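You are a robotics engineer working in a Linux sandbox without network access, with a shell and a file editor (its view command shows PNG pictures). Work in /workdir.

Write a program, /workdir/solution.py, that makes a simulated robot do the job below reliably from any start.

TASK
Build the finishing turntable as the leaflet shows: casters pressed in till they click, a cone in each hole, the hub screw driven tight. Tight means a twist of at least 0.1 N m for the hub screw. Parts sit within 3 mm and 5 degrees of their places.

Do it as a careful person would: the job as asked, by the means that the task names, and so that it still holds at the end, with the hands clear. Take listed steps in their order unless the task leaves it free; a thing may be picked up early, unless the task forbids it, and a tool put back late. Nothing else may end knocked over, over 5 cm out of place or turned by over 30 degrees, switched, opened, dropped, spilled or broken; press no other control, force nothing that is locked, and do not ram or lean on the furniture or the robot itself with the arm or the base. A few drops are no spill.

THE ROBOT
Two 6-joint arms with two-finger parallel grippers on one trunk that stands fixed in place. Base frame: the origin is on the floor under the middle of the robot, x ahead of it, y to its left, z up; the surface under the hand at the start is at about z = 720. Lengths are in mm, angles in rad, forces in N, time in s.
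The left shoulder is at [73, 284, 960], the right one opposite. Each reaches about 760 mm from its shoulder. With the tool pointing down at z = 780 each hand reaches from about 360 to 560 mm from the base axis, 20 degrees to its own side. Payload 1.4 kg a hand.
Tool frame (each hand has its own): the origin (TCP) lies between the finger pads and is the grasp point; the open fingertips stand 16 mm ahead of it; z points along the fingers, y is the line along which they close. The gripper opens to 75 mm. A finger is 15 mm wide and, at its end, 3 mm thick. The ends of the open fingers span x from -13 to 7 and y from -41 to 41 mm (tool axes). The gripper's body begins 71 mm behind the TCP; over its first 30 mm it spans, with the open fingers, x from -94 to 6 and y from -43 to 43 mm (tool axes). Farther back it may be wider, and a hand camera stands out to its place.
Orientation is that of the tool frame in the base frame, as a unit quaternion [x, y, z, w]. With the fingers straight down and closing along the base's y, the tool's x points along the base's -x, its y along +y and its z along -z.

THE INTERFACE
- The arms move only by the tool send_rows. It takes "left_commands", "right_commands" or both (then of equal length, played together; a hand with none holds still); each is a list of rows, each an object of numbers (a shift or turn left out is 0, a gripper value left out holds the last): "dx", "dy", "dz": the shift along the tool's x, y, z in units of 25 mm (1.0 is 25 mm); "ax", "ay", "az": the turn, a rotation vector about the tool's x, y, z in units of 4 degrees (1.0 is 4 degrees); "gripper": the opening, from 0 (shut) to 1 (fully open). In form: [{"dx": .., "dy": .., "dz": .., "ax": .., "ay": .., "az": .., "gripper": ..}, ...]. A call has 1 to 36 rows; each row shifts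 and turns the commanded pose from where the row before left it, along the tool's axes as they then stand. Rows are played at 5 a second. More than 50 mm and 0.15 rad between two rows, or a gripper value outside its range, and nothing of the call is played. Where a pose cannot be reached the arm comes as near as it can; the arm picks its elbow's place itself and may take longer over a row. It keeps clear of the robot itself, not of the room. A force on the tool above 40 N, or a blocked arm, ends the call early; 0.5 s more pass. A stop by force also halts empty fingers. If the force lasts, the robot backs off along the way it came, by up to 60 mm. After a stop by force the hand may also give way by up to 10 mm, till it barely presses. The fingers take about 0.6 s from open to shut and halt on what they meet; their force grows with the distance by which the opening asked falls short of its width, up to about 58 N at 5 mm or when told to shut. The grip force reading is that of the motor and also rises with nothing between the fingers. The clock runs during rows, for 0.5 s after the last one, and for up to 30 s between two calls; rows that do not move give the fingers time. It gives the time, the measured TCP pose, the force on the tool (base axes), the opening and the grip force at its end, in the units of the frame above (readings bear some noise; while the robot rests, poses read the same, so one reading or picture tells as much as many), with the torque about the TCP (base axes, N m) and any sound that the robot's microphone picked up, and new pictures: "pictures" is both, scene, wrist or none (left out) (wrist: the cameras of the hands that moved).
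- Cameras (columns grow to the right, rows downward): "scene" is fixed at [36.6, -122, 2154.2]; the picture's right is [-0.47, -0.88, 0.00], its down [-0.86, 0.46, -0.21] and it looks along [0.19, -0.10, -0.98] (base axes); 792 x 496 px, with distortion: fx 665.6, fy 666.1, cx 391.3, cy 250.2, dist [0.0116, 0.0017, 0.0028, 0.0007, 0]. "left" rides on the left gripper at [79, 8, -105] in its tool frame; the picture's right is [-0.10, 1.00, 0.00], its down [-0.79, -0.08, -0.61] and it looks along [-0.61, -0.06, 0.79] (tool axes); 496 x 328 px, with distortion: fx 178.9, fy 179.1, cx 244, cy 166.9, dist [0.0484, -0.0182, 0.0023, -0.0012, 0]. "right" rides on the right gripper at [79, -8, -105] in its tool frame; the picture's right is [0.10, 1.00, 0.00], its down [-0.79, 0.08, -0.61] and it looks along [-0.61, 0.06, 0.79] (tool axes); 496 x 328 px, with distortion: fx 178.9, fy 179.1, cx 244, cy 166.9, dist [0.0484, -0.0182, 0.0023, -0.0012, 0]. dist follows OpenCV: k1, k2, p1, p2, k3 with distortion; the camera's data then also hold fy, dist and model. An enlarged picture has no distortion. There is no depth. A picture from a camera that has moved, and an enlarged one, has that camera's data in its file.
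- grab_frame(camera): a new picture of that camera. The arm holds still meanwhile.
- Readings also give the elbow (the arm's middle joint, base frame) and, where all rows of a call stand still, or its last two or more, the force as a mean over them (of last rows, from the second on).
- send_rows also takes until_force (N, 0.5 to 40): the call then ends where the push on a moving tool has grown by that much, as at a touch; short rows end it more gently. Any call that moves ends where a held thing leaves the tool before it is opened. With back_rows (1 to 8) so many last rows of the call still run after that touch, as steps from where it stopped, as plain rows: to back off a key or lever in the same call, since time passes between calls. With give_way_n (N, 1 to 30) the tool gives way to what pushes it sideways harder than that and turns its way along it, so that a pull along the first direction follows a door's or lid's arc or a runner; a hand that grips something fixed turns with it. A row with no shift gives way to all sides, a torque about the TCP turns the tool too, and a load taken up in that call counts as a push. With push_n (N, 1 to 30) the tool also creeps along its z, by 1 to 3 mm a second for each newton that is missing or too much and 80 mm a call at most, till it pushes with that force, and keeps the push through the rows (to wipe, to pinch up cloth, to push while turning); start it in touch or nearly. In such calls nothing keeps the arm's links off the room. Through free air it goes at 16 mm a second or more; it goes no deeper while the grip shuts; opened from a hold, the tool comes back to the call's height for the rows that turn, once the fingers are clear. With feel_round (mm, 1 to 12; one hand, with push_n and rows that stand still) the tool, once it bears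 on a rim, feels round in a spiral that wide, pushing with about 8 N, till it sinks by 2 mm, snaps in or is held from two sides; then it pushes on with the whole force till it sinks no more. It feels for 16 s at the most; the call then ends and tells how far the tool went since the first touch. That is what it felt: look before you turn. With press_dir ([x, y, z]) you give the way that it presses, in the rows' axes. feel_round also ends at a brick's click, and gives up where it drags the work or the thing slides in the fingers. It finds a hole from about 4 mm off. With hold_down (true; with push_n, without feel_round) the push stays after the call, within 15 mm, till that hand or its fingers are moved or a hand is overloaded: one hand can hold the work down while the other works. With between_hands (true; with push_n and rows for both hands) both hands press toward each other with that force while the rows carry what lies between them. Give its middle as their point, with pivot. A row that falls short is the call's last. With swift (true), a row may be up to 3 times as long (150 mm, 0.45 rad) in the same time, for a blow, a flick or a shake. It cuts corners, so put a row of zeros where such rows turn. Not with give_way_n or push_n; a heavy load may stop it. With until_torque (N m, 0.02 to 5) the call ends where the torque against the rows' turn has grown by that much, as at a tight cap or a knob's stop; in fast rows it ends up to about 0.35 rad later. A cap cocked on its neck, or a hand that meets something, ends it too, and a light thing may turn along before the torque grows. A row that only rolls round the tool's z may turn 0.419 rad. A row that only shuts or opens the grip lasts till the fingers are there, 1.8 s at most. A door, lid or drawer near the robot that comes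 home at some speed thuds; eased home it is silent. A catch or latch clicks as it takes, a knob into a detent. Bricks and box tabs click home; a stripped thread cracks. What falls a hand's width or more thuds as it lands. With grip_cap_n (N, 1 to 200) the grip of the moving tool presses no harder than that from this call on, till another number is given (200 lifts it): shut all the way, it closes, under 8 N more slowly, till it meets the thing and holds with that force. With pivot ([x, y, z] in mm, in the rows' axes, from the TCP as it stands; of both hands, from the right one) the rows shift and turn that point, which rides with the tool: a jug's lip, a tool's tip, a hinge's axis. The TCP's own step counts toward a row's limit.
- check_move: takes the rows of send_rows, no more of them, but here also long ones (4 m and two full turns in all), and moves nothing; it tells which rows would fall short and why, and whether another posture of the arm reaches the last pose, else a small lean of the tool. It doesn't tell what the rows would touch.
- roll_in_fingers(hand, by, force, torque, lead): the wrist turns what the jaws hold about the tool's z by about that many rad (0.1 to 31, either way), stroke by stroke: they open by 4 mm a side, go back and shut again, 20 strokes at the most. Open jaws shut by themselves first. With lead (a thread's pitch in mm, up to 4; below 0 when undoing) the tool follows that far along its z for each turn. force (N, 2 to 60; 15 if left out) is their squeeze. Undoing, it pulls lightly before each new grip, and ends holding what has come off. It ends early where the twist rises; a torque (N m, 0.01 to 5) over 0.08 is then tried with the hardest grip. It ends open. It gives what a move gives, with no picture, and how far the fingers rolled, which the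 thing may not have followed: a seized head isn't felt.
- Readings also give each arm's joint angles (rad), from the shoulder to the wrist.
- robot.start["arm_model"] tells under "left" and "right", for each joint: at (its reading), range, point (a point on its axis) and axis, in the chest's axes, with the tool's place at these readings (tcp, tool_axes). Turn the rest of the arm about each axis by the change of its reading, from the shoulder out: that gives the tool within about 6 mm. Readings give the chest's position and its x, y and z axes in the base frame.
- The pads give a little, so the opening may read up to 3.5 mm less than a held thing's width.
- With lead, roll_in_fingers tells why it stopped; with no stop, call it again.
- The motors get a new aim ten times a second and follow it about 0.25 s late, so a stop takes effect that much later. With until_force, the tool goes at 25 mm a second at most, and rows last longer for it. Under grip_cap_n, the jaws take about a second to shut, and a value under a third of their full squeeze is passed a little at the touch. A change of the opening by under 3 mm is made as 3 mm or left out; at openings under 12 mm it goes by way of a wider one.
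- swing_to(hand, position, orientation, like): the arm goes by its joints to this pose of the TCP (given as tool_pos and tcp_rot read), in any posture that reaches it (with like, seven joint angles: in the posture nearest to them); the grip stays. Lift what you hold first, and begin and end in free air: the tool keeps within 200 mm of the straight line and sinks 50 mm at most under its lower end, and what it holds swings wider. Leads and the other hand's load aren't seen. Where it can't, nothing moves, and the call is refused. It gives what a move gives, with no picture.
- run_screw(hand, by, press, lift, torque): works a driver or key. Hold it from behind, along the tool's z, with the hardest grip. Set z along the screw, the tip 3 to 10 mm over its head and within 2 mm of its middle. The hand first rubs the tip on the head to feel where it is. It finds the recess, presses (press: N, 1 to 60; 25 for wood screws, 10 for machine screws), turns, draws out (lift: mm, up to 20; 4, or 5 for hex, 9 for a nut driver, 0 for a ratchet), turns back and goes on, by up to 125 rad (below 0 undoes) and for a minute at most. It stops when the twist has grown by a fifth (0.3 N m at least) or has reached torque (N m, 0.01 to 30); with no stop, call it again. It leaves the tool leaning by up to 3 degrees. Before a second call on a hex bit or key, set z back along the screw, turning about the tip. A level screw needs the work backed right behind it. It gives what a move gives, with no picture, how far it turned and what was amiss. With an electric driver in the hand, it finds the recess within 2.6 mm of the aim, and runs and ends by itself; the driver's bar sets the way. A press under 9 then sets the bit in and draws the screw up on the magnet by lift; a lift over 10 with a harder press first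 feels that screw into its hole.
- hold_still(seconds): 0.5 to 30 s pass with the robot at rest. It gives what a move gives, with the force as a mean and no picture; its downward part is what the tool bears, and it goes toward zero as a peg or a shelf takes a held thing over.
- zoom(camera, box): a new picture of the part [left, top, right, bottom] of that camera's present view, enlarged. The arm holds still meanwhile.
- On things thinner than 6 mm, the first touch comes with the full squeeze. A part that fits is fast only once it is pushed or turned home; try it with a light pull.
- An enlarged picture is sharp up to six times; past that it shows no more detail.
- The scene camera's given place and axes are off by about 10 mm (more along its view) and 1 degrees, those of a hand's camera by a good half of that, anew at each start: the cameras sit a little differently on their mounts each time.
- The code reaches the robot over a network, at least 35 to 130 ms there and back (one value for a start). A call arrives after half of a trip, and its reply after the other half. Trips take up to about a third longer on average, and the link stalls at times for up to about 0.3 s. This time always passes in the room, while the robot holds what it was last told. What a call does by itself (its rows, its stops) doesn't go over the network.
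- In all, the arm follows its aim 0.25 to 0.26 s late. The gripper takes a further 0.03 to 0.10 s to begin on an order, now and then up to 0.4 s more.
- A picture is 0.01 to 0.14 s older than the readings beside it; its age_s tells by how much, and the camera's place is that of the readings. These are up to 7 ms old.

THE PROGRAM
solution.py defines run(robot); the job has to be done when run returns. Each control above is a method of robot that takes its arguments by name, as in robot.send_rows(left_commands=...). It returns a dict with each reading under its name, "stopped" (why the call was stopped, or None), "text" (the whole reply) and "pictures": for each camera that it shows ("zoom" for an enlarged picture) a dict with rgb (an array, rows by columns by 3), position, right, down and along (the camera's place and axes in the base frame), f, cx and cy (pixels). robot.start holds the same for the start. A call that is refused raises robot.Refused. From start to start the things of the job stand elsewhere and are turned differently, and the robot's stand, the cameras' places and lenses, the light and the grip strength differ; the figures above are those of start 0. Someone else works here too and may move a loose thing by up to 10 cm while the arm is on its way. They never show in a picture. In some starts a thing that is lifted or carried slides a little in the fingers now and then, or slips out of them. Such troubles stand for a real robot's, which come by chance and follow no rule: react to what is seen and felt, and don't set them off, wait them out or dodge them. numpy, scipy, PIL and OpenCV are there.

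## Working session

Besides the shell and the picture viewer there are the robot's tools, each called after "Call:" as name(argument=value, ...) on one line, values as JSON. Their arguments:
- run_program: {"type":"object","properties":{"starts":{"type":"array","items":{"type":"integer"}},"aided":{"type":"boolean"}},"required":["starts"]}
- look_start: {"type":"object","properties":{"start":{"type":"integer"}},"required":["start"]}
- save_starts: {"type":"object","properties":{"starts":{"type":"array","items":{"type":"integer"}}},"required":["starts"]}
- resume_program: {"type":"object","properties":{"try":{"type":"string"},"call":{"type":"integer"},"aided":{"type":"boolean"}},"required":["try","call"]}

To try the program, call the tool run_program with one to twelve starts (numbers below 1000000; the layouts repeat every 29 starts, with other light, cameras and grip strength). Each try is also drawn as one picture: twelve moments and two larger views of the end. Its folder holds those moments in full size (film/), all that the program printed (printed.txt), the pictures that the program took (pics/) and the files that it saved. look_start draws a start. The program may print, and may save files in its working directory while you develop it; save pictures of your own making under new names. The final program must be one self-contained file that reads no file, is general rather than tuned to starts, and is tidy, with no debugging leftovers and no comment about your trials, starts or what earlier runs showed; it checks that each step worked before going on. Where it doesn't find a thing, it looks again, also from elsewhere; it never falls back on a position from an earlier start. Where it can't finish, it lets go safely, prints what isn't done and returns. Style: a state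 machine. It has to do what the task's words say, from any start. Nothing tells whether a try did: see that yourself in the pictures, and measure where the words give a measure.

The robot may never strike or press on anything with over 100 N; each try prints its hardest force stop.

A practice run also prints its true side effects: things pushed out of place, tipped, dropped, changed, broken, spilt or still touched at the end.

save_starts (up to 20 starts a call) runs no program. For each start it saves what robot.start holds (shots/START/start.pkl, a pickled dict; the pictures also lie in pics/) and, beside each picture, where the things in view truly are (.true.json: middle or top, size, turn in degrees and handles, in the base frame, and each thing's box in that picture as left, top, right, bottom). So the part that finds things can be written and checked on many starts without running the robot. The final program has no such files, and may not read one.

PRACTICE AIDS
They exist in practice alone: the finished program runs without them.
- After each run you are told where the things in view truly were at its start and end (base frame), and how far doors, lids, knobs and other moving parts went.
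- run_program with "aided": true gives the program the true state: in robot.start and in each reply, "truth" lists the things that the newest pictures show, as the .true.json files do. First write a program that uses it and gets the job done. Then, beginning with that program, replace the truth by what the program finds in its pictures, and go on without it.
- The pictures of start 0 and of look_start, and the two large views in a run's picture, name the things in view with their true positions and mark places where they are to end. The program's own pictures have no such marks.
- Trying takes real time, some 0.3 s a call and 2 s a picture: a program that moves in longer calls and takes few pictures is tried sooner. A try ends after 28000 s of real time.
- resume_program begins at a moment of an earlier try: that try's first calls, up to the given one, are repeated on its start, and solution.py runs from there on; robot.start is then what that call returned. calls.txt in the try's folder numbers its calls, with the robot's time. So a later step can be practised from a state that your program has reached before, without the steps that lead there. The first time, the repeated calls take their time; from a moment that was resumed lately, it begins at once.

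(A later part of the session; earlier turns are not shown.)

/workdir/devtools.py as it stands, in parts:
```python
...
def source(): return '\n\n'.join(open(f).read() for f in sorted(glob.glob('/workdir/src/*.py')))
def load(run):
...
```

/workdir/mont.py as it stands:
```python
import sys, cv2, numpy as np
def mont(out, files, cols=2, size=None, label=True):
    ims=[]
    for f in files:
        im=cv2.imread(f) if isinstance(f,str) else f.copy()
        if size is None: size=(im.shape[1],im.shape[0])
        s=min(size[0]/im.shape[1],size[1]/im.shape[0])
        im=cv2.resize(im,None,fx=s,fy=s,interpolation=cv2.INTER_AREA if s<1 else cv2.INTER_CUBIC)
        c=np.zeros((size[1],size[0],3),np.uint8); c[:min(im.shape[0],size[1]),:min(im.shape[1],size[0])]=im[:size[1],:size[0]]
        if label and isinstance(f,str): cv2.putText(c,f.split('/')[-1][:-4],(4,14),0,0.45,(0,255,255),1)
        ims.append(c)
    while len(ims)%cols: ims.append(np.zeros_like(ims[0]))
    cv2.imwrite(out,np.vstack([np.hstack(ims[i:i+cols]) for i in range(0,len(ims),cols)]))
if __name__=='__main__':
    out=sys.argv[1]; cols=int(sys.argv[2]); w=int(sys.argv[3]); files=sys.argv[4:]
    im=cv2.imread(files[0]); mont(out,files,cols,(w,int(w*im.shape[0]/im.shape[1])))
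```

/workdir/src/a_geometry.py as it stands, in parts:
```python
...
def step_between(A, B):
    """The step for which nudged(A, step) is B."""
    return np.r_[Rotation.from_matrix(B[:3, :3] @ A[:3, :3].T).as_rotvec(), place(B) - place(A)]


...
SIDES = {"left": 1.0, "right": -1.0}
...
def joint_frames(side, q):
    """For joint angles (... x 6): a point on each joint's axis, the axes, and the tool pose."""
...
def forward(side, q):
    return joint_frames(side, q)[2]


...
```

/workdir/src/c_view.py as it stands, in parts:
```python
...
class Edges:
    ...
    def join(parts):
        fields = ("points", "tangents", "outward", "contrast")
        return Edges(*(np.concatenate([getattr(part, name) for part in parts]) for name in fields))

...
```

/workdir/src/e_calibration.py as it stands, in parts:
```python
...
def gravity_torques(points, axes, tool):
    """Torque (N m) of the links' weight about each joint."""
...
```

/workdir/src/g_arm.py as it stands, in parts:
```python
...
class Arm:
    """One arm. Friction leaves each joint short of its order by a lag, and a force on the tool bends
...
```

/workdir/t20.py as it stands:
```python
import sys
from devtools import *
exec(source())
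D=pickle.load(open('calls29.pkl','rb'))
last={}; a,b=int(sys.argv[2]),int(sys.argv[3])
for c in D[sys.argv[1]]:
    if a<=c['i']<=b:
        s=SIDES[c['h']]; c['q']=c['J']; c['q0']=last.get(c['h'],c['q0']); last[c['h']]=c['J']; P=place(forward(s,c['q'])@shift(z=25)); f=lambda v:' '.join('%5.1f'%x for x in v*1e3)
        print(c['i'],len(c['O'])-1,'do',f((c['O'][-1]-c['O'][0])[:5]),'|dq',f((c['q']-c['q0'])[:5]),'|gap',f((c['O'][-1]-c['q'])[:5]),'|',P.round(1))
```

```bash
cd /workdir && cat > t25.py <<'E'
from devtools import *
exec(source())
D=pickle.load(open('/workdir/calls29.pkl','rb'))
C=[c for r in D.values() for c in r]
E=np.array([np.r_[c['J'][2],step_between(forward(SIDES[c['h']],c['J']),forward(SIDES[c['h']],c['q']))*[1e3,1e3,1e3,1,1,1]] for c in C])
for lo,hi in ((0,.6),(.6,.8),(.8,1.2),(1.2,2),(2,3.2)):
    m=E[(E[:,0]>lo)&(E[:,0]<=hi)]; print('J3',lo,hi,len(m),m[:,1:].mean(0),m[:,1:].std(0))
for run in D:
  for h in SIDES:
    cs=[c for c in D[run] if c['h']==h and len(c['O'])==3 and abs(c['O'][-1]-c['O'][-2]).max()<1e-6 and abs(c['O'][0]-c['O'][1]).max()>.01]
    print(run,h,len(cs),' '.join('%d:%.2f,%.0f'%(c['i'],c['J'][2],1e3*(c['O'][-1]-c['J'])[2]) for c in cs[::max(1,len(cs)//14)]))
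E
python t25.py; python t20.py 029_start1 3933 3958 | cut -c1-150
```

```text
J3 0 0.6 435 [ 0.14  0.06  0.05  0.04  0.01 -0.07] [1.16 0.97 1.18 0.33 0.29 0.38]
J3 0.6 0.8 1180 [ 0.06  0.06  0.01  0.01 -0.01 -0.04] [1.12 1.09 1.16 0.29 0.3  0.38]
J3 0.8 1.2 3648 [-0.04 -0.01  0.03  0.01  0.01 -0.03] [1.11 1.13 1.16 0.31 0.29 0.37]
J3 1.2 2 3360 [-0.   -0.01  0.01  0.01  0.01 -0.05] [1.06 1.19 1.14 0.29 0.29 0.31]
J3 2 3.2 573 [-0.01 -0.08 -0.12  0.04 -0.01 -0.03] [0.97 1.24 1.1  0.31 0.23 0.23]
029_start0 left 0 
029_start0 right 63 101:1.96,-0 146:1.96,1 226:2.01,2 307:2.29,-1 355:2.31,0 406:2.51,-0 477:2.55,-1 523:2.19,-2 603:2.15,-2 664:2.49,-5 727:2.49,-4 773:2.49,-3 810:2.51,-5 880:2.19,-2 945:1.95,-0 1032:1.97,-1
029_start1 left 120 533:1.30,-0 1999:0.93,-0 2195:0.87,0 2374:0.87,-7 2470:0.93,1 2542:0.87,-3 2676:0.98,-2 2926:0.95,11 3099:0.74,17 3322:0.41,90 3512:0.88,26 3664:0.78,30 3862:0.46,41 3994:0.45,51 4517:0.77,9
029_start1 right 128 92:1.03,-6 248:1.03,-3 476:1.93,0 801:1.53,-2 1003:1.30,1 1228:1.67,1 1418:1.62,-3 1649:1.67,0 1791:1.61,-2 4129:1.50,-0 4317:1.54,-2 4787:1.08,24 4935:1.22,7 5057:1.17,19 5189:1.13,-0
029_start3 left 0 
029_start3 right 8 101:0.85,1 125:0.82,-2 151:0.83,-2 161:0.87,1 187:0.82,-1 189:0.85,-12 231:2.02,-2 369:2.00,-2
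029_start5 left 56 187:1.24,-5 267:1.00,-1 390:1.19,-2 441:1.20,-2 561:1.17,3 600:1.28,-6 672:1.40,3 707:1.46,-1 773:1.56,-2 843:1.23,-0 1017:2.29,-2 1058:2.29,1 1149:0.82,3 1214:0.93,-4
029_start5 right 134 101:0.79,-1 1504:0.72,-68 1736:0.92,-32 1936:0.79,-6 2103:0.70,-2 2326:0.72,6 2499:0.80,2 2688:0.67,-1 2818:0.70,32 3009:1.31,0 3197:1.30,1 3376:1.21,-1 3528:1.20,2 3702:0.97,-8 3998:1.20,-0
3934 16 do -892.5 -484.6 -326.2 752.0 -422.6 |dq -877.5 -439.9 -335.7 757.2 -390.8 |gap   5.6 -29.3  -5.0   9.5 -10.6 | [ 309.4 -374.1 1036.1]
3935 26 do 620.1 387.2 778.9 -949.0 361.6 |dq 607.8 362.1 772.7 -914.4 343.2 |gap   6.1  13.6  14.8 -13.2  12.7 | [312.3 224.4 768.5]
3937 17 do -508.3 215.7 -49.2  -1.3 -525.5 |dq -488.0 211.0 -42.0 -14.0 -501.0 |gap -14.2  18.3   7.5  -0.4 -11.8 | [309.7 255.4 748.8]
3939 29 do 550.5 108.0 -261.8 230.6 251.7 |dq 528.0 116.0 -278.0 245.0 229.0 |gap   8.3  10.4  23.8 -14.8  10.8 | [287.6 205.7 750. ]
3941 7 do   3.6 104.7  21.8 -126.9 -29.3 |dq   2.0  99.0  23.0 -124.0  -9.0 |gap   9.8  16.1  22.5 -17.7  -9.5 | [286.  203.6 716.5]
3942 4 do   0.0  21.8  -4.8  -5.8   0.0 |dq   2.0  25.0   2.0  -9.0   0.0 |gap   7.8  12.9  15.7 -14.5  -9.5 | [281.3 204.9 710.1]
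3944 3 do   0.0   0.0   0.0   0.0   0.0 |dq  -7.0   0.0   0.0   7.0  26.0 |gap  14.8  12.9  15.7 -21.5 -35.5 | [282.  212.2 710.4]
3945 1 do  -0.0  -0.2  -0.1   0.6  -0.1 |dq   0.0   0.0   0.0   2.0   2.0 |gap  14.8  12.6  15.6 -22.9 -37.5 | [281.6 212.7 710.5]
3946 6 do   0.0 -133.7 -39.9 140.2   0.0 |dq   7.0 -95.0 -18.0 101.0 -28.0 |gap   7.8 -26.1  -6.2  16.3  -9.5 | [283.6 204.6 741.2]
3948 36 do 612.5 560.4 -1449.2 679.5 219.5 |dq 607.0 520.0 -1464.0 688.0 201.0 |gap  13.3  14.3   8.6   7.8   9.0 | [432.6 -98.7 861.2]
3949 5 do -26.5 104.0 -22.0 -106.7  -0.0 |dq -10.0 116.0 -31.0 -70.0   1.0 |gap  -3.2   2.4  17.5 -29.0   8.0 | [ 443.3 -104.   811.9]
3951 7 do  23.7  23.0  76.1 -70.3 -27.0 |dq   8.0  14.0  68.0 -86.0  -8.0 |gap  12.5  11.3  25.6 -13.3 -11.0 | [ 439.8 -109.1  787.3]
3954 4 do   0.0  -0.0   3.5  -0.0 -15.3 |dq   2.0   8.0   8.0  -7.0  -4.0 |gap  10.5   3.3  21.2  -6.3 -22.2 | [ 437.3 -108.8  780.8]
3955 4 do   0.0 -39.3  -2.7   0.0  -4.5 |dq   0.0  -3.0   2.0  -2.0  -5.0 |gap  10.5 -33.0  16.5  -4.3 -21.7 | [ 436.5 -108.9  781.4]
3956 4 do   0.0  -8.4  -0.0   0.0  -0.0 |dq   0.0  -4.0  -9.0   4.0 -11.0 |gap  10.5 -37.4  25.5  -8.3 -10.7 | [ 436.1 -112.   785.3]
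3957 4 do   0.0  -0.0  -2.2  -0.0  32.5 |dq   0.0  -1.0   0.0   0.0   7.0 |gap  10.5 -36.4  23.3  -8.3  14.8 | [ 437.1 -110.9  786.2]
3958 4 do   0.0  -0.0   0.0  -0.0   4.4 |dq   0.0  -2.0   6.0  -2.0   7.0 |gap  10.5 -34.4  17.3  -6.3  12.2 | [ 437.3 -108.8  786. ]
```

```bash
cd /workdir && cat > t26.py <<'E'
from devtools import *
exec(source())
D=pickle.load(open('/workdir/calls29.pkl','rb'))
LIM={'029_start0':1050,'029_start1':1081,'029_start3':210,'029_start5':1265}
for k in (0,1,2,3,4):
    R=[]; U=[]
    for run,C in D.items():
        last={}
        for c in C:
            p=last.get(c['h']); last[c['h']]=c
            if c['i']>LIM[run] or c['J'][2]<1.1 or p is None or len(c['O'])!=5 or abs(c['O'][-1]-c['O'][-2]).max()>1e-6 or c['i']-p['i']>3: continue
            kick=c['O'][1]-c['O'][2]; q=p['J']; w=gravity_torques(*joint_frames(SIDES[c['h']],q)); st=-Arm.DROOP*w
            if abs(kick[k])<1e-3: U.append((abs(c['O'][0]-q-st)[k],abs(c['J']-q)[k])); continue
            s=np.sign(kick[k]); lag=abs(kick[k])/0.3
            R.append(((c['O'][0]-q-st)[k]*s/lag,(c['O'][-1]-q-st)[k]*s*1e3,(c['J']-q)[k]*s*1e3,(c['O'][-1]-c['J']-st)[k]*s*1e3,lag*1e3))
    R=np.array(R); U=np.array(U)*1e3
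    print('J',k+1,len(R),'lag %.1f'%np.median(R[:,4]),'unordered moves >3.5: %.2f'%(U[:,1]>3.5).mean(), 'of slack ones %.2f'%(U[U[:,0]<6,1]>3.5).mean())
    x=R[:,1]-R[:,4]
    for lo,hi in ((-9,0),(0,2),(2,4),(4,7),(7,11),(11,18),(18,60)):
        m=(x>lo)&(x<=hi)
        if m.sum()>3: print('    beyond lag',lo,hi,'n',m.sum(),'moved',np.percentile(R[m,2],[10,25,50,75,90]).round(),'gap-lag',np.percentile(R[m,3]-R[m,4],[10,50,90]).round())
E
python t26.py
```

```text
J 1 36 lag 8.0 unordered moves >3.5: 0.01 of slack ones 0.00
    beyond lag -9 0 n 5 moved [0. 0. 0. 1. 3.] gap-lag [-3. -1. -0.]
    beyond lag 2 4 n 9 moved [2. 2. 3. 5. 6.] gap-lag [-4.  0.  1.]
    beyond lag 4 7 n 14 moved [2. 4. 5. 6. 7.] gap-lag [-2. -0.  3.]
J 2 521 lag 24.0 unordered moves >3.5: 0.02 of slack ones 0.00
    beyond lag -9 0 n 41 moved [0. 1. 2. 4. 5.] gap-lag [-7. -4. -2.]
    beyond lag 0 2 n 42 moved [0. 1. 2. 5. 7.] gap-lag [-6. -2.  1.]
    beyond lag 2 4 n 48 moved [0. 2. 2. 5. 7.] gap-lag [-4.  0.  3.]
    beyond lag 4 7 n 56 moved [ 0.  2.  5.  7. 10.] gap-lag [-5.  1.  5.]
    beyond lag 7 11 n 62 moved [ 0.  2.  4.  8. 10.] gap-lag [-2.  4.  9.]
    beyond lag 11 18 n 63 moved [ 0.  3.  8. 12. 17.] gap-lag [-1.  6. 13.]
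    beyond lag 18 60 n 99 moved [ 0.  2. 17. 23. 36.] gap-lag [ 1.  8. 39.]
J 3 211 lag 12.9 unordered moves >3.5: 0.07 of slack ones 0.04
    beyond lag -9 0 n 37 moved [0. 0. 0. 1. 4.] gap-lag [-8. -3. -0.]
    beyond lag 0 2 n 8 moved [ 0.  0. -0.  1.  3.] gap-lag [-2.  0.  2.]
    beyond lag 2 4 n 15 moved [ 0. -0.  0.  2.  4.] gap-lag [-2.  3.  4.]
    beyond lag 4 7 n 21 moved [0. 0. 0. 0. 7.] gap-lag [-1.  5.  7.]
    beyond lag 7 11 n 22 moved [ 0.  0. -0.  4.  7.] gap-lag [ 3.  8. 10.]
    beyond lag 11 18 n 31 moved [ 0. -0.  0.  3.  5.] gap-lag [ 8. 13. 15.]
J 4 527 lag 12.7 unordered moves >3.5: 0.08 of slack ones 0.07
    beyond lag -9 0 n 30 moved [-0.  0.  1.  5.  9.] gap-lag [-10.  -3.  -1.]
    beyond lag 0 2 n 30 moved [0. 0. 2. 5. 7.] gap-lag [-6. -2.  1.]
    beyond lag 2 4 n 42 moved [ 0.  1.  5.  9. 12.] gap-lag [-9. -2.  3.]
    beyond lag 4 7 n 72 moved [ 0.  2.  5.  8. 12.] gap-lag [-7.  1.  5.]
    beyond lag 7 11 n 53 moved [ 0.  3.  7. 10. 16.] gap-lag [-6.  2.  8.]
    beyond lag 11 18 n 95 moved [ 0.  3.  7. 14. 17.] gap-lag [-2.  7. 16.]
    beyond lag 18 60 n 109 moved [-0.  2. 12. 21. 29.] gap-lag [-1. 12. 33.]
J 5 219 lag 13.6 unordered moves >3.5: 0.03 of slack ones 0.00
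    beyond lag -9 0 n 42 moved [0. 0. 2. 3. 5.] gap-lag [-7. -3. -1.]
    beyond lag 0 2 n 24 moved [0. 1. 2. 5. 6.] gap-lag [-5. -1.  1.]
    beyond lag 2 4 n 20 moved [0. 0. 1. 2. 4.] gap-lag [-2.  1.  4.]
    beyond lag 4 7 n 24 moved [0. 2. 3. 7. 8.] gap-lag [-4.  2.  6.]
    beyond lag 7 11 n 29 moved [2. 2. 5. 6. 7.] gap-lag [0. 4. 8.]
    beyond lag 11 18 n 24 moved [ 0. -0. -0.  7.  9.] gap-lag [ 3. 12. 15.]
    beyond lag 18 60 n 7 moved [-0. -0.  2.  8. 16.] gap-lag [ 6. 18. 20.]
```

```bash
cd /workdir && wc -l src/* dev/job.py && cat src/a_geometry.py src/c_view.py src/g_arm.py
```

```text
   159 src/a_geometry.py
   245 src/c_view.py
   287 src/d_shapes.py
   162 src/e_calibration.py
   140 src/f_plates.py
   223 src/g_arm.py
   173 src/h_scene.py
   180 src/i_parts.py
   119 src/j_pilot.py
   200 src/k_hand.py
   188 src/l_cell.py
    94 src/m_plan.py
   471 src/n_job.py
    98 dev/job.py
  2739 total
import copy
from collections import Counter, namedtuple
from enum import Enum, auto

import cv2
import numpy as np
from scipy.spatial.transform import Rotation

cv2.setNumThreads(1)


# ---------------------------------------------------------------- poses (4 x 4, mm)

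def turn(axis, angle):
    """Pose(s) turned about axis 0, 1 or 2."""
    angle = np.asarray(angle, float)
    T = np.tile(np.eye(4), angle.shape + (1, 1))
    i, j = (axis + 1) % 3, (axis + 2) % 3
    T[..., i, i] = T[..., j, j] = np.cos(angle)
    T[..., j, i] = np.sin(angle)
    T[..., i, j] = -T[..., j, i]
    return T


def shift(x=0.0, y=0.0, z=0.0):
    """Pose(s) shifted by x, y, z."""
    p = np.stack(np.broadcast_arrays(x, y, z), -1).astype(float)
    T = np.tile(np.eye(4), p.shape[:-1] + (1, 1))
    T[..., :3, 3] = p
    return T


def inverse(T):
    U = np.array(T)
    U[..., :3, :3] = np.swapaxes(T[..., :3, :3], -1, -2)
    U[..., :3, 3] = -(U[..., :3, :3] @ T[..., :3, 3:])[..., 0]
    return U


def carry(T, points):
    """Points (n x 3) taken through pose(s) T."""
    return points @ np.swapaxes(T[..., :3, :3], -1, -2) + T[..., None, :3, 3]


def place(T):
    return T[..., :3, 3]


def placed(T, position):
    U = np.array(T)
    U[..., :3, 3] = position
    return U


def raised(T, height):
    return shift(z=height) @ T


def nudged(T, step):
    """T turned about its own origin by step[:3] and shifted by step[3:], in the outer axes."""
    U = np.array(T)
    U[:3, :3] = cv2.Rodrigues(np.array(step[:3], float))[0] @ T[:3, :3]
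    U[:3, 3] += step[3:]
    return U


def step_between(A, B):
    """The step for which nudged(A, step) is B."""
    return np.r_[Rotation.from_matrix(B[:3, :3] @ A[:3, :3].T).as_rotvec(), place(B) - place(A)]


def length(v):
    return np.linalg.norm(v, axis=-1)


def unit(v):
    return v / np.maximum(length(v), 1e-9)[..., None]


def ring(radius, z, count, centre=(0.0, 0.0)):
    a = np.arange(count) * 2 * np.pi / count
    return np.c_[centre[0] + radius * np.cos(a), centre[1] + radius * np.sin(a), np.full(count, float(z))]


def grid(*axes):
    """All combinations of the values along the axes, one to a row."""
    return np.stack(np.meshgrid(*axes, indexing="ij"), -1).reshape(-1, len(axes))


def tilt_of(T):
    """Angle (degrees) between the pose's z and the vertical."""
    return np.degrees(np.arccos(np.clip(T[..., 2, 2], -1, 1)))


def leaning(position, heading, tilt):
    """Pose whose z leans by tilt toward the compass heading (degrees); its y stays level."""
    return placed(turn(2, np.radians(heading)) @ turn(1, np.radians(tilt)), position)


FINGERS_DOWN = np.diag([-1.0, 1.0, -1.0, 1.0])


def hand_pose(position, yaw, pitch):
    """Tool pose whose fingers point down and, by pitch, toward the heading yaw (degrees)."""
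    return leaning(position, yaw, -np.asarray(pitch)) @ FINGERS_DOWN


# ---------------------------------------------------------------- arm kinematics

SIDES = {"left": 1.0, "right": -1.0}
SHOULDER_OUT, UPPER_ARM, FOREARM, WRIST = 20.0, 264.0, (245.0, 60.0), 74.0
WRIST_TO_TCP = np.array([44.0, 0.0, 166.25])
JOINT_LOW = np.array([-2.583, -1.535, 0.50, -1.535, 0.035, -2.059])
JOINT_HIGH = np.array([3.019, 2.059, 3.054, 1.535, 3.106, 2.059])


def shoulder(side):
    return np.array([60.0, 300.0 * side, 960.0])


def joint_frames(side, q):
    """For joint angles (... x 6): a point on each joint's axis, the axes, and the tool pose."""
    q = np.asarray(q, float)
    links = ((shift(*shoulder(side)), 2, -side, 0.0), (shift(SHOULDER_OUT), 1, 1.0, 0.0),
             (shift(z=UPPER_ARM), 1, 1.0, np.pi / 2), (shift(FOREARM[0], 0, FOREARM[1]), 1, 1.0, np.pi / 2),
             (shift(z=-WRIST), 0, side, np.pi / 2), (np.eye(4), 2, side, 0.0))
    T, points, axes = np.eye(4), [], []
    for k, (link, axis, sense, zero) in enumerate(links):
        T = T @ link @ turn(axis, sense * (q[..., k] - zero))
        points.append(place(T))
        axes.append(sense * T[..., :3, axis])
    return np.stack(points, -2), np.stack(axes, -2), T @ FINGERS_DOWN @ shift(*WRIST_TO_TCP)


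def forward(side, q):
    return joint_frames(side, q)[2]


def joints_for(side, T):
    """Elbow-up joint angles for tool pose(s) T; an arm too short for it comes out straight."""
    wrist = place(T) - T[..., :3, :3] @ WRIST_TO_TCP - shoulder(side)
    swing = np.arctan2(wrist[..., 1], wrist[..., 0])
    M = turn(2, -swing) @ T @ FINGERS_DOWN
    pitch = np.arctan2(M[..., 0, 2], M[..., 2, 2])
    out = length(wrist[..., :2]) - SHOULDER_OUT + WRIST * np.sin(pitch)
    up = wrist[..., 2] + WRIST * np.cos(pitch)
    fore = np.hypot(*FOREARM)
    cosine = np.clip((out ** 2 + up ** 2 - UPPER_ARM ** 2 - fore ** 2) / (2 * UPPER_ARM * fore), -1, 1)
    bend = np.arccos(cosine)
    lift = np.arctan2(out, up) - np.arctan2(fore * np.sin(bend), UPPER_ARM + fore * cosine)
    elbow = bend + np.arctan2(FOREARM[1], FOREARM[0])
    return np.stack([-side * swing, lift, elbow, pitch + np.pi - lift - elbow,
                     np.pi / 2 - side * np.arcsin(np.clip(M[..., 1, 2], -1, 1)),
                     side * np.arctan2(M[..., 1, 0], M[..., 1, 1])], -1)


def joint_room(q):
    """How far (rad) the joints are from their nearest end."""
    return np.minimum(q - JOINT_LOW, JOINT_HIGH - q).min(-1)
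# ---------------------------------------------------------------- pictures and edge fitting

YELLOW, STEEL, BLACK, DARK, GREEN, RED, BROWN, BARE, WOOD = range(9)


def ramp(value, none, full):
    return np.clip((value - none) / (full - none), 0, 1)


def picture_pose(picture):
    axes = np.array([picture["right"], picture["down"], picture["along"]], float).T
    T = placed(np.eye(4), picture["position"])
    T[:3, :3] = Rotation.from_matrix(axes).as_matrix()
    return T


def sample(image, uv):
    """Bilinear samples of an image at pixel positions (... x 2)."""
    flat = np.asarray(uv, np.float32).reshape(-1, 2)
    count = len(flat)
    grid = np.zeros((-(-max(count, 1) // 1024) * 1024, 2), np.float32)
    grid[:count] = flat
    out = cv2.remap(image, grid.reshape(-1, 1024, 2), None, cv2.INTER_LINEAR, borderMode=cv2.BORDER_REPLICATE)
    return out.reshape((-1,) + image.shape[2:])[:count].reshape(np.shape(uv)[:-1] + image.shape[2:])


class View:
    """One undistorted picture of a hand camera, with the arm's state when it was taken."""

    def __init__(self, picture, hand, q, play, opening):
        self.rgb = np.ascontiguousarray(picture["rgb"], np.uint8)
        self.focal, self.centre = float(picture["f"]), np.array([picture["cx"], picture["cy"]], float)
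        self.size = np.array(self.rgb.shape[1::-1])
        self.hand, self.q, self.play, self.opening = hand, q, play, opening
        self.smooth = cv2.GaussianBlur(self.rgb.astype(np.float32), (0, 0), 0.7)
        self.clear = np.ones(self.rgb.shape[:2], np.uint8)
        self.pose = self.tool = None

    @property
    def eye(self):
        return place(self.pose)

    def project(self, points):
        local = (points - self.eye) @ self.pose[:3, :3]
        return local[..., :2] / np.maximum(local[..., 2:], 1.0) * self.focal + self.centre

    def scale(self, point):
        """Pixels per mm at a point."""
        return self.focal / np.maximum((point - self.eye) @ self.pose[:3, 2], 1.0)

    def rays(self, uv):
        flat = (np.asarray(uv, float) - self.centre) / self.focal
        return unit(np.concatenate([flat, np.ones_like(flat[..., :1])], -1) @ self.pose[:3, :3].T)

    def at_height(self, uv, z):
        rays = self.rays(uv)
        return self.eye + rays * (z - self.eye[2]) / np.minimum(rays[..., 2:], -0.02)

    def open_at(self, uv, border=2):
        """Which pixel positions lie in the picture and are not hidden by the robot."""
        inside = ((uv > border) & (uv < self.size - 1 - border)).all(-1)
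        column, row = np.moveaxis(np.clip(uv, 0, self.size - 1).astype(int), -1, 0)
        return inside & (self.clear[row, column] > 0)

    def paint(self, mask, hulls, value=1):
        """Fill the outlines of convex point sets into a mask."""
        for points in hulls:
            uv = np.clip(self.project(points), -5000, 5000)
            cv2.fillConvexPoly(mask, cv2.convexHull(np.round(uv * 8).astype(np.int32)), value, shift=3)
        return mask

    def colours(self, woods=()):
        """How far each pixel is of each colour of the kit. Woods are the outlines of wooden things,
        on which a grey must be purer to count."""
        red, green, blue = np.moveaxis(self.smooth, -1, 0)
        warmth = (red - blue) / (red + blue + 14)
        limit = np.full(warmth.shape, 0.15, np.float32)
        for hulls in woods:
            inside = cv2.dilate(self.paint(self.blank(), hulls), np.ones((5, 5))) > 0
            if inside.sum() > 50:
                limit[inside] = np.clip(0.5 * np.median(warmth[inside]), 0.03, 0.15)
        grey = ramp(warmth - limit, 0.04, -0.04) * ramp((green - red) / (green + red + 14), 0.16, 0.10)
        brown = (warmth > 0.13) & (warmth < 0.62) & (green > 0.53 * red - 2) & (green < 0.88 * red)
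        plain = brown & (warmth > 0.2) & (green < 0.8 * red)
        table = float(np.percentile(red[plain], 35)) if plain.sum() > 500 else 60.0
        yellow = ramp((green - blue) / (green + blue + 14), 0.36, 0.52) * ramp(green / (red + 1), 0.52, 0.62)
        maps = {YELLOW: yellow * ramp(green / (red + 1), 1.2, 1.05),
                STEEL: grey * ramp(green / table, 0.6, 1.2),
                BLACK: grey * ramp(green / table, 2.4, 1.5) * ramp(green / table, 0.08, 0.2),
                DARK: ramp(red / table, 1.0, 0.5),
                GREEN: ramp((green - red) / (green + red + 14), 0.12, 0.25) * ramp((green - blue) / (green + blue + 14), 0.08, 0.18),
                RED: (red > 2.8 * np.maximum(green, blue)) & (red > 0.9 * table + 10),
                BROWN: brown & ((warmth < 0.5) | (red < 2.0 * table)),
                BARE: brown & (warmth > 0.17) & (green < 0.84 * red) & (red < 2.0 * table),
                WOOD: (warmth > 0.04) & (warmth < 0.55) & (green > 0.62 * red) & (red > 1.7 * table)}
        return np.dstack([maps[key] for key in sorted(maps)]).astype(np.float32)

    def alone(self):
        """The same picture in its camera's own frame, with nothing masked."""
        other = copy.copy(self)
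        other.pose, other.clear = np.eye(4), np.ones_like(self.clear)
        return other

    def without(self, hulls):
        """The same picture with these outlines masked."""
        other = copy.copy(self)
        other.clear = self.paint(self.clear.copy(), [hull for hull in hulls if self.scale(hull).max() < 50], 0)
        return other

    def blank(self):
        return np.zeros(self.rgb.shape[:2], np.uint8)


class Edges:
    """Points on a shape's visible edges: place, tangent, outward direction, and whether
    the outside is brighter (+1), darker (-1) or either (0)."""

    def __init__(self, points, tangents, outward, contrast=0.0):
        self.points, self.tangents, self.outward = points, tangents, outward
        self.contrast = np.broadcast_to(np.asarray(contrast, float), len(points))

    def __getitem__(self, keep):
        return Edges(self.points[keep], self.tangents[keep], self.outward[keep], self.contrast[keep])

    @staticmethod
    def join(parts):
        fields = ("points", "tangents", "outward", "contrast")
        return Edges(*(np.concatenate([getattr(part, name) for part in parts]) for name in fields))

    @staticmethod
    def circle(radius, z, count, centre=(0.0, 0.0), contrast=0.0):
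        outward = ring(1.0, 0.0, count)
        return Edges(ring(radius, z, count, centre), outward[:, [1, 0, 2]] * [-1, 1, 0], outward, contrast)

    @staticmethod
    def line(a, b, outward, count, contrast=0.0):
        a, b = np.array(a, float), np.array(b, float)
        points = a + (b - a) * ((np.arange(count) + 0.5) / count)[:, None]
        return Edges(points, np.tile(unit(b - a), (count, 1)), np.tile(np.array(outward, float), (count, 1)), contrast)

    @staticmethod
    def box(low, high, eye, outline_only=False):
        """The edges of a box that are seen from the eye."""
        corners, parts = np.array([low, high], float), []
        for along, a, b in grid(range(3), range(2), range(2)):
            i, j = (along + 1) % 3, (along + 2) % 3
            ends, outward = corners.copy(), np.zeros(3)
            ends[:, [i, j]], outward[[i, j]] = (corners[a, i], corners[b, j]), (2 * a - 1, 2 * b - 1)
            faces = (outward * (eye - ends[0]) > 0).sum()
            if faces == 1 or faces == 2 and not outline_only:
                parts.append(Edges.line(*ends, outward, int(length(ends[1] - ends[0]) / 5) + 1))
        return Edges.join(parts)

    def seen(self, view, T):
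        """World points, their pixels and their outward normals in the picture."""
        world = carry(T, self.points)
        R = np.swapaxes(T[..., :3, :3], -1, -2)
        uv = view.project(world)
        along = unit(view.project(world + 0.1 * self.tangents @ R) - uv)
        normal = along[..., ::-1] * [1, -1]
        side = ((view.project(world + 0.1 * self.outward @ R) - uv) * normal).sum(-1)
        return world, uv, normal * np.where(side < 0, -1, 1)[..., None]


def edge_strength(inner, outer, contrast):
    """How much two neighbouring colours differ, relative to their brightness."""
    change = (outer - inner) / (outer + inner + 30.0)
    grey = change.mean(-1)
    tint = length(change - grey[..., None])
    return np.where(grey * contrast < 0, 0.15, 1.0) * np.sqrt(grey ** 2 + 1.5 * tint ** 2)


def find_edges(view, uv, normal, contrast, reach):
    """Search along the normals; gives the offset (px) and strength of the likeliest edge."""
    steps = np.arange(-np.ceil(reach) - 1.5, np.ceil(reach) + 1.6, 0.5)
    colours = sample(view.smooth, uv[:, None] + normal[:, None] * steps[:, None])
    strength = edge_strength(colours[:, :-4], colours[:, 4:], contrast[:, None])
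    slope = length(colours[:, 4:] - colours[:, :-4])
    offsets = steps[2:-2]
    peak = (slope[:, 1:-1] >= slope[:, :-2]) & (slope[:, 1:-1] >= slope[:, 2:])
    merit = peak * np.tanh(strength[:, 1:-1] / 0.15) * np.exp(-0.5 * (offsets[1:-1] / (0.7 * reach)) ** 2)
    best, rows = merit.argmax(1) + 1, np.arange(len(uv))
    before, at, after = slope[rows, best - 1], slope[rows, best], slope[rows, best + 1]
    fraction = np.clip(0.5 * (before - after) / np.minimum(before - 2 * at + after, -1e-6), -1, 1)
    return offsets[best] + 0.5 * fraction, strength[rows, best] * (merit.max(1) > 0)


def edge_score(edges, poses, view, gap_mm):
    """For each of many poses, how well the edges part different colours; hidden points count as fair."""
    world, uv, normal = edges.seen(view, poses)
    across = normal * np.maximum(gap_mm * view.scale(world), 1.0)[..., None]
    strength = edge_strength(sample(view.smooth, uv - across), sample(view.smooth, uv + across), edges.contrast)
    return np.where(view.open_at(uv), np.tanh(strength / 0.2), 0.3).mean(-1)


class Fit:
    """A fitted pose, the information (6 x 6) that the pictures gave, the share of the shape's edge
    points that were in sight, their number to a view, and the share of them that met an edge."""

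    def __init__(self, pose, information=np.zeros((6, 6)), in_sight=0.0, count=0, support=0.0):
        self.pose, self.information, self.in_sight, self.count, self.support = pose, information, in_sight, count, support


def spread_matrix(degrees, mm, axes=None):
    """Inverse covariance of a pose step with the given spreads, along the given axes."""
    weights = np.diag(1 / np.r_[np.radians(np.broadcast_to(degrees, 3)), np.broadcast_to(mm, 3)] ** 2)
    frame = np.kron(np.eye(2), np.eye(3) if axes is None else axes)
    return frame @ weights @ frame.T


def fit_pose(shape, start, views, prior, reaches=(3.0, 2.0, 1.2, 0.8), anchor=None):
    """Fit a shape's edges in the views, searching as far as the reaches (mm) in turn.
    The prior is an inverse covariance about the anchor pose (or the start)."""
    T, anchor = start, start if anchor is None else anchor
    for reach_mm in reaches:
        rows, gaps, weights, widths, shares = [], [], [], [], []
        for view in views:
            edges = shape.edges(view, T)
            world, uv, normal = edges.seen(view, T)
            keep = view.open_at(uv)
            shares.append(keep.mean())
            if keep.sum() < 5:
                continue
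            world, uv, normal = world[keep], uv[keep], normal[keep]
            scale = view.scale(world)
            reach = float(np.clip(reach_mm * np.median(scale), 1.5, 30))
            gap, strength = find_edges(view, uv, normal, edges.contrast[keep], reach)
            lateral = np.c_[normal, -(normal * (uv - view.centre)).sum(1) / view.focal]
            push = lateral @ view.pose[:3, :3].T * scale[:, None]
            noise = np.hypot(0.5, 0.15 * scale)
            rows.append(np.c_[np.cross(world - place(T), push), push] / noise[:, None])
            gaps.append(gap / noise)
            weights.append(np.tanh(strength / 0.07) ** 2)
            widths.append(np.maximum(0.35 * reach / noise, 1.0))
        if not rows:
            return Fit(T)
        J, gap, weight, width = (np.concatenate(v) for v in (rows, gaps, weights, widths))
        step, pull = np.zeros(6), step_between(T, anchor)
        for slack in (2.0, 1.4, 1.0, 1.0):
            trust = 0.3 * weight / (1 + ((gap - J @ step) / (width * slack)) ** 2) ** 2
            information = J.T @ (J * trust[:, None])
            step = np.linalg.solve(information + prior, J.T @ (trust * gap) + prior @ pull)
        T = nudged(T, step)
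    support = float(np.mean(weight * np.exp(-0.5 * ((gap - J @ step) / 1.3) ** 2)))
    return Fit(T, information, max(shares), len(gap) / len(rows), support)
# ---------------------------------------------------------------- moving an arm

class Trouble(Exception):
    """A step didn't work out; the text says what was seen or felt."""


def read_pose(reply, hand):
    T = placed(np.eye(4), reply[f"{hand}_tool_pos"])
    T[:3, :3] = Rotation.from_quat(reply[f"{hand}_tcp_rot"]).as_matrix()
    return T


def row_between(A, B):
    """The row that takes the commanded pose from A to B."""
    step = step_between(np.eye(4), inverse(A) @ B)
    return dict(zip(("ax", "ay", "az", "dx", "dy", "dz"), np.r_[np.degrees(step[:3]) / 4, step[3:] / 25].tolist()))


def eased(span):
    """Fractions of a move that starts and ends gently; span is its length in full-speed rows."""
    count = int(np.ceil(max(1.5 * span, 2.2 * np.sqrt(span), 1)))
    return (1 - np.cos(np.pi * np.arange(1, count + 1) / count)) / 2


def straight(A, B, pace=40.0):
    """Poses, one to a row, on the straight way from A to B."""
    step = step_between(A, B)
    return np.array([nudged(A, part * step) for part in eased(max(length(step[3:]) / pace, length(step[:3]) / 0.12))])


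class Arm:
    """One arm. Friction leaves each joint short of its order by a lag, and a force on the tool bends
    the soft joints; the orders make up for both."""

    LEAST_LAG = np.array([0.008, 0.0055, 0.008, 0.011, 0.013, 0.0125])
    LAG_BY_TORQUE = np.array([0, 0.0018, 0.0012, 0.0045, 0.010, 0])
    DROOP = np.array([0, 0.00055, 0.0002, 0, 0, 0])
    STIFFNESS = np.array([100.0, 100.0, 115.0, 13.0, 13.0, 13.0])
    FULL_OPENING = 75.0
    CARE, JOINT_SETS = np.array([20, 20, 12, 1, 1, 0.6]), grid(*[[0, 1]] * 6)[1:]

    def __init__(self, robot, hand, calibration):
        self.robot, self.hand, self.side, self.calibration = robot, hand, SIDES[hand], calibration
        self.lens = robot.start["pictures"][hand]
        self.held, self.sounds = None, []
        self.read(robot.start)
        self.order, self.anchored = self.q, False

    def read(self, reply):
        self.reply = reply
        self.q = joints_for(self.side, read_pose(reply, self.hand))
        self.opening = reply[f"{self.hand}_grip_width"]
        self.sounds += [reply["heard"]] if reply.get("heard") else []

    def jacobian(self, q, point):
        """How a point (tool axes) turns and shifts with each joint, one joint to a row."""
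        points, axes, tool = joint_frames(self.side, q)
        return np.concatenate([axes, np.cross(axes, carry(tool, np.array([point], float)) - points)], -1)

    def torques(self, q, force, point):
        """Joint torques (N m) that exert a force (base axes) at a point (tool axes)."""
        return 1e-3 * self.jacobian(q, point)[..., 3:] @ force

    def bearing(self, q):
        """Joint torques that bear the held thing."""
        return self.torques(q, [0, 0, self.held.shape.weight], self.held.middle) if self.held else np.zeros(6)

    def strain(self, q):
        """How far the orders must lie from the joints to hold them still, and by how much friction makes them lag."""
        weight, bearing = gravity_torques(*joint_frames(self.side, q)), self.bearing(q)
        return bearing / self.STIFFNESS - self.DROOP * weight, self.LEAST_LAG + self.LAG_BY_TORQUE * abs(weight - bearing)

    def sag(self, q):
        return -self.calibration.values[self.hand][6:12] * self.bearing(q)

    def play(self, q):
        return np.tanh((self.order - q - self.strain(q)[0]) / 0.004)

    def tool(self, q, play=0.0):
        return self.calibration.tool(self.hand, q + self.sag(q), play)

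    @property
    def pose(self):
        return self.tool(self.q, self.play(self.q))

    def joints(self, T):
        q = self.calibration.joints(self.hand, T)
        return q - self.sag(q)

    def swing(self, q):
        T = forward(self.side, q)
        self.read(self.robot.swing_to(hand=self.hand, position=place(T).tolist(), like=np.insert(q, 2, 0).tolist(),
                                      orientation=Rotation.from_matrix(T[:3, :3]).as_quat().tolist()))
        self.order, self.anchored = q, True

    def anchor(self):
        """Make the robot's commanded pose known again after a call that ended by touch."""
        if not self.anchored:
            self.swing(self.q + self.strain(self.q)[0])

    def rows(self, orders):
        rows, last = [], self.order
        for order in orders:
            step = step_between(forward(self.side, last), forward(self.side, order))
            count = int(max(length(step[3:]) / 47, length(step[:3]) / 0.143)) + 1
            poses = forward(self.side, np.linspace(last, order, count + 1))
            rows += [row_between(A, B) for A, B in zip(poses, poses[1:])]
            last = order
        return rows

    def send(self, orders, opening=None):
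        """Play joint orders, one to a row."""
        orders = np.clip(orders, JOINT_LOW, JOINT_HIGH)
        rows = self.rows(orders)
        if opening is not None:
            rows[0]["gripper"] = float(np.clip(opening / self.FULL_OPENING, 0, 1))
        for first in range(0, len(rows), 36):
            self.read(self.robot.send_rows(**{f"{self.hand}_commands": rows[first:first + 36]}))
            reasons = [value for key, value in self.reply.items() if value and (key == "stopped" or "out of reach" in key)]
            if reasons:
                self.order, self.anchored = self.q, False
                raise Trouble(f"the {self.hand} arm was stopped: {reasons[0]}")
        self.order = orders[-1]

    def orders_along(self, path):
        """Orders that take the joints truly along a path of joint angles."""
        slack, first = self.calibration.slack(self.hand), self.strain(self.q)[0]
        held, order, orders = self.q - slack * self.play(self.q), self.order - first, []
        for q, strain, lag in zip(path, *self.strain(np.array(path))):
            moving, sense = abs(q - held) > 0.0006, np.sign(q - held)
            if not orders:
                orders.append(np.where(moving, held + 0.8 * (lag + slack) * sense, order) + first)
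            order, held = np.where(moving, q + (lag + slack) * sense, order), np.where(moving, q, held)
            orders.append(order + strain)
        return orders

    def follow(self, path, opening=None, still=2):
        self.anchor()
        orders = self.orders_along(path)
        self.send(orders + orders[-1:] * still, opening)

    def move(self, T, pace=40.0, opening=None, still=2):
        self.follow(self.joints(straight(self.pose, T, pace)), opening, still)

    def rest(self, rows=1, opening=None):
        self.anchor()
        self.send([self.order] * rows, opening)

    def relax(self):
        """Take the strain out of the joints where they stand."""
        self.anchor()
        self.send([self.q + self.strain(self.q)[0]] * 2)

    def miss(self, T, point):
        return step_between(self.pose @ shift(*point), T @ shift(*point)) * self.CARE

    def creep(self, step, rows=1):
        """Move some joints by a small step and leave the others as they stand."""
        self.anchor()
        strain, lag = self.strain(self.q)
        gap, sense = self.order - self.q - strain, np.sign(step)
        ready = (sense == 0) | (gap * sense > 0.55 * lag)
        start = self.q + strain + np.where(ready, gap.clip(-1.7 * lag, 1.7 * lag), 0.8 * lag * sense)
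        ramp_up = start + np.outer(np.linspace(0, 1, rows)[:-1], step)
        self.send([*ramp_up, start + step + 0.3 * lag * sense] + [start + step] * 3)

    def nudge(self, T, point):
        """Bring a point of the tool toward its place in the pose T by a small move of those joints that do it best."""
        miss, J = self.miss(T, point), self.jacobian(self.q, point) * self.CARE
        options = self.JOINT_SETS[:, :, None] * J
        steps = np.linalg.solve(options @ options.transpose(0, 2, 1) + 200 * np.eye(6), options @ miss[:, None])[..., 0]
        strain, lag = self.strain(self.q)
        taut = (self.order - self.q - strain) * np.sign(steps) > 0.55 * lag
        scatter = self.JOINT_SETS * length(J) * (np.where(taut, 0.001, 0.0025) + 0.12 * abs(steps))
        best = (length(steps @ J - miss) ** 2 + length(scatter) ** 2).argmin()
        self.creep(self.JOINT_SETS[best] * steps[best] / max(abs(steps[best]).max() / 0.045, 1))

    def settle(self, T, point, tolerance, rounds):
        """Nudge till the point is in its place."""
        for _ in range(rounds):
            if length(self.miss(T, point)) < tolerance:
                break
            self.nudge(T, point)

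    def sinking(self, point):
        """The joint step for each mm that a point of the tool sinks, and the way that it goes. One joint
        keeps truly to its arc; two go straight down, but friction may make one of them late."""
        J, lag = self.jacobian(self.q, point)[:, 3:], self.strain(self.q)[1]
        options = []
        for used in ([1], [2], [3], [1, 2], [1, 3], [2, 3]):
            step = np.zeros(6)
            step[used] = np.linalg.lstsq(J[used].T, [0, 0, -1], rcond=None)[0]
            step /= -(step @ J)[2]
            stray = length(J[used, :2]) * (0.15 * lag + 0.3 * abs(step))[used] * (len(used) - 1)
            options.append((length(np.r_[1.6 * (step @ J)[:2], stray]), step))
        step = min(options, key=lambda option: option[0])[1]
        return step, step @ J

    def above(self, T, point, heights):
        """The pose, within a range of heights, from which a point of the tool sinks to its place in the pose T."""
        height = (place(self.pose @ shift(*point)) - place(T @ shift(*point)))[2]
        return shift(*-self.sinking(point)[1] * (height if heights[0] < height < heights[1] else np.mean(heights))) @ T

    def press(self, force, point, seconds=1.0):
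        """Push with a force (base axes) at a point of the tool that already bears on something."""
        strain = self.torques(self.q, np.array(force, float), point) / self.STIFFNESS
        self.send(self.order + np.outer(np.r_[eased(5 * seconds / 1.5), 1], strain))

    def look(self, target, radius):
        """An enlarged picture of the surroundings of a point."""
        camera = self.pose @ inverse(self.calibration.tool_in_camera(self.hand))
        local = carry(inverse(camera), np.array([target], float))[0]
        size = np.array(self.lens["rgb"].shape[1::-1])
        half = np.clip(self.lens["f"] * radius / local[2], size[1] / 12, size[1] / 2) * size / size[1]
        middle = np.clip(local[:2] / local[2] * self.lens["f"] + [self.lens["cx"], self.lens["cy"]], half, size - half)
        return self.picture(np.r_[middle - half, middle + half])

    def picture(self, box):
        picture = self.robot.zoom(camera=self.hand, box=[float(edge) for edge in box])["pictures"]["zoom"]
        q = joints_for(self.side, picture_pose(picture) @ inverse(self.calibration.nominal[self.hand]))
        view = View(picture, self.hand, q + self.sag(q), self.play(q), self.opening)
        self.calibration.locate(view)
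        return view
```

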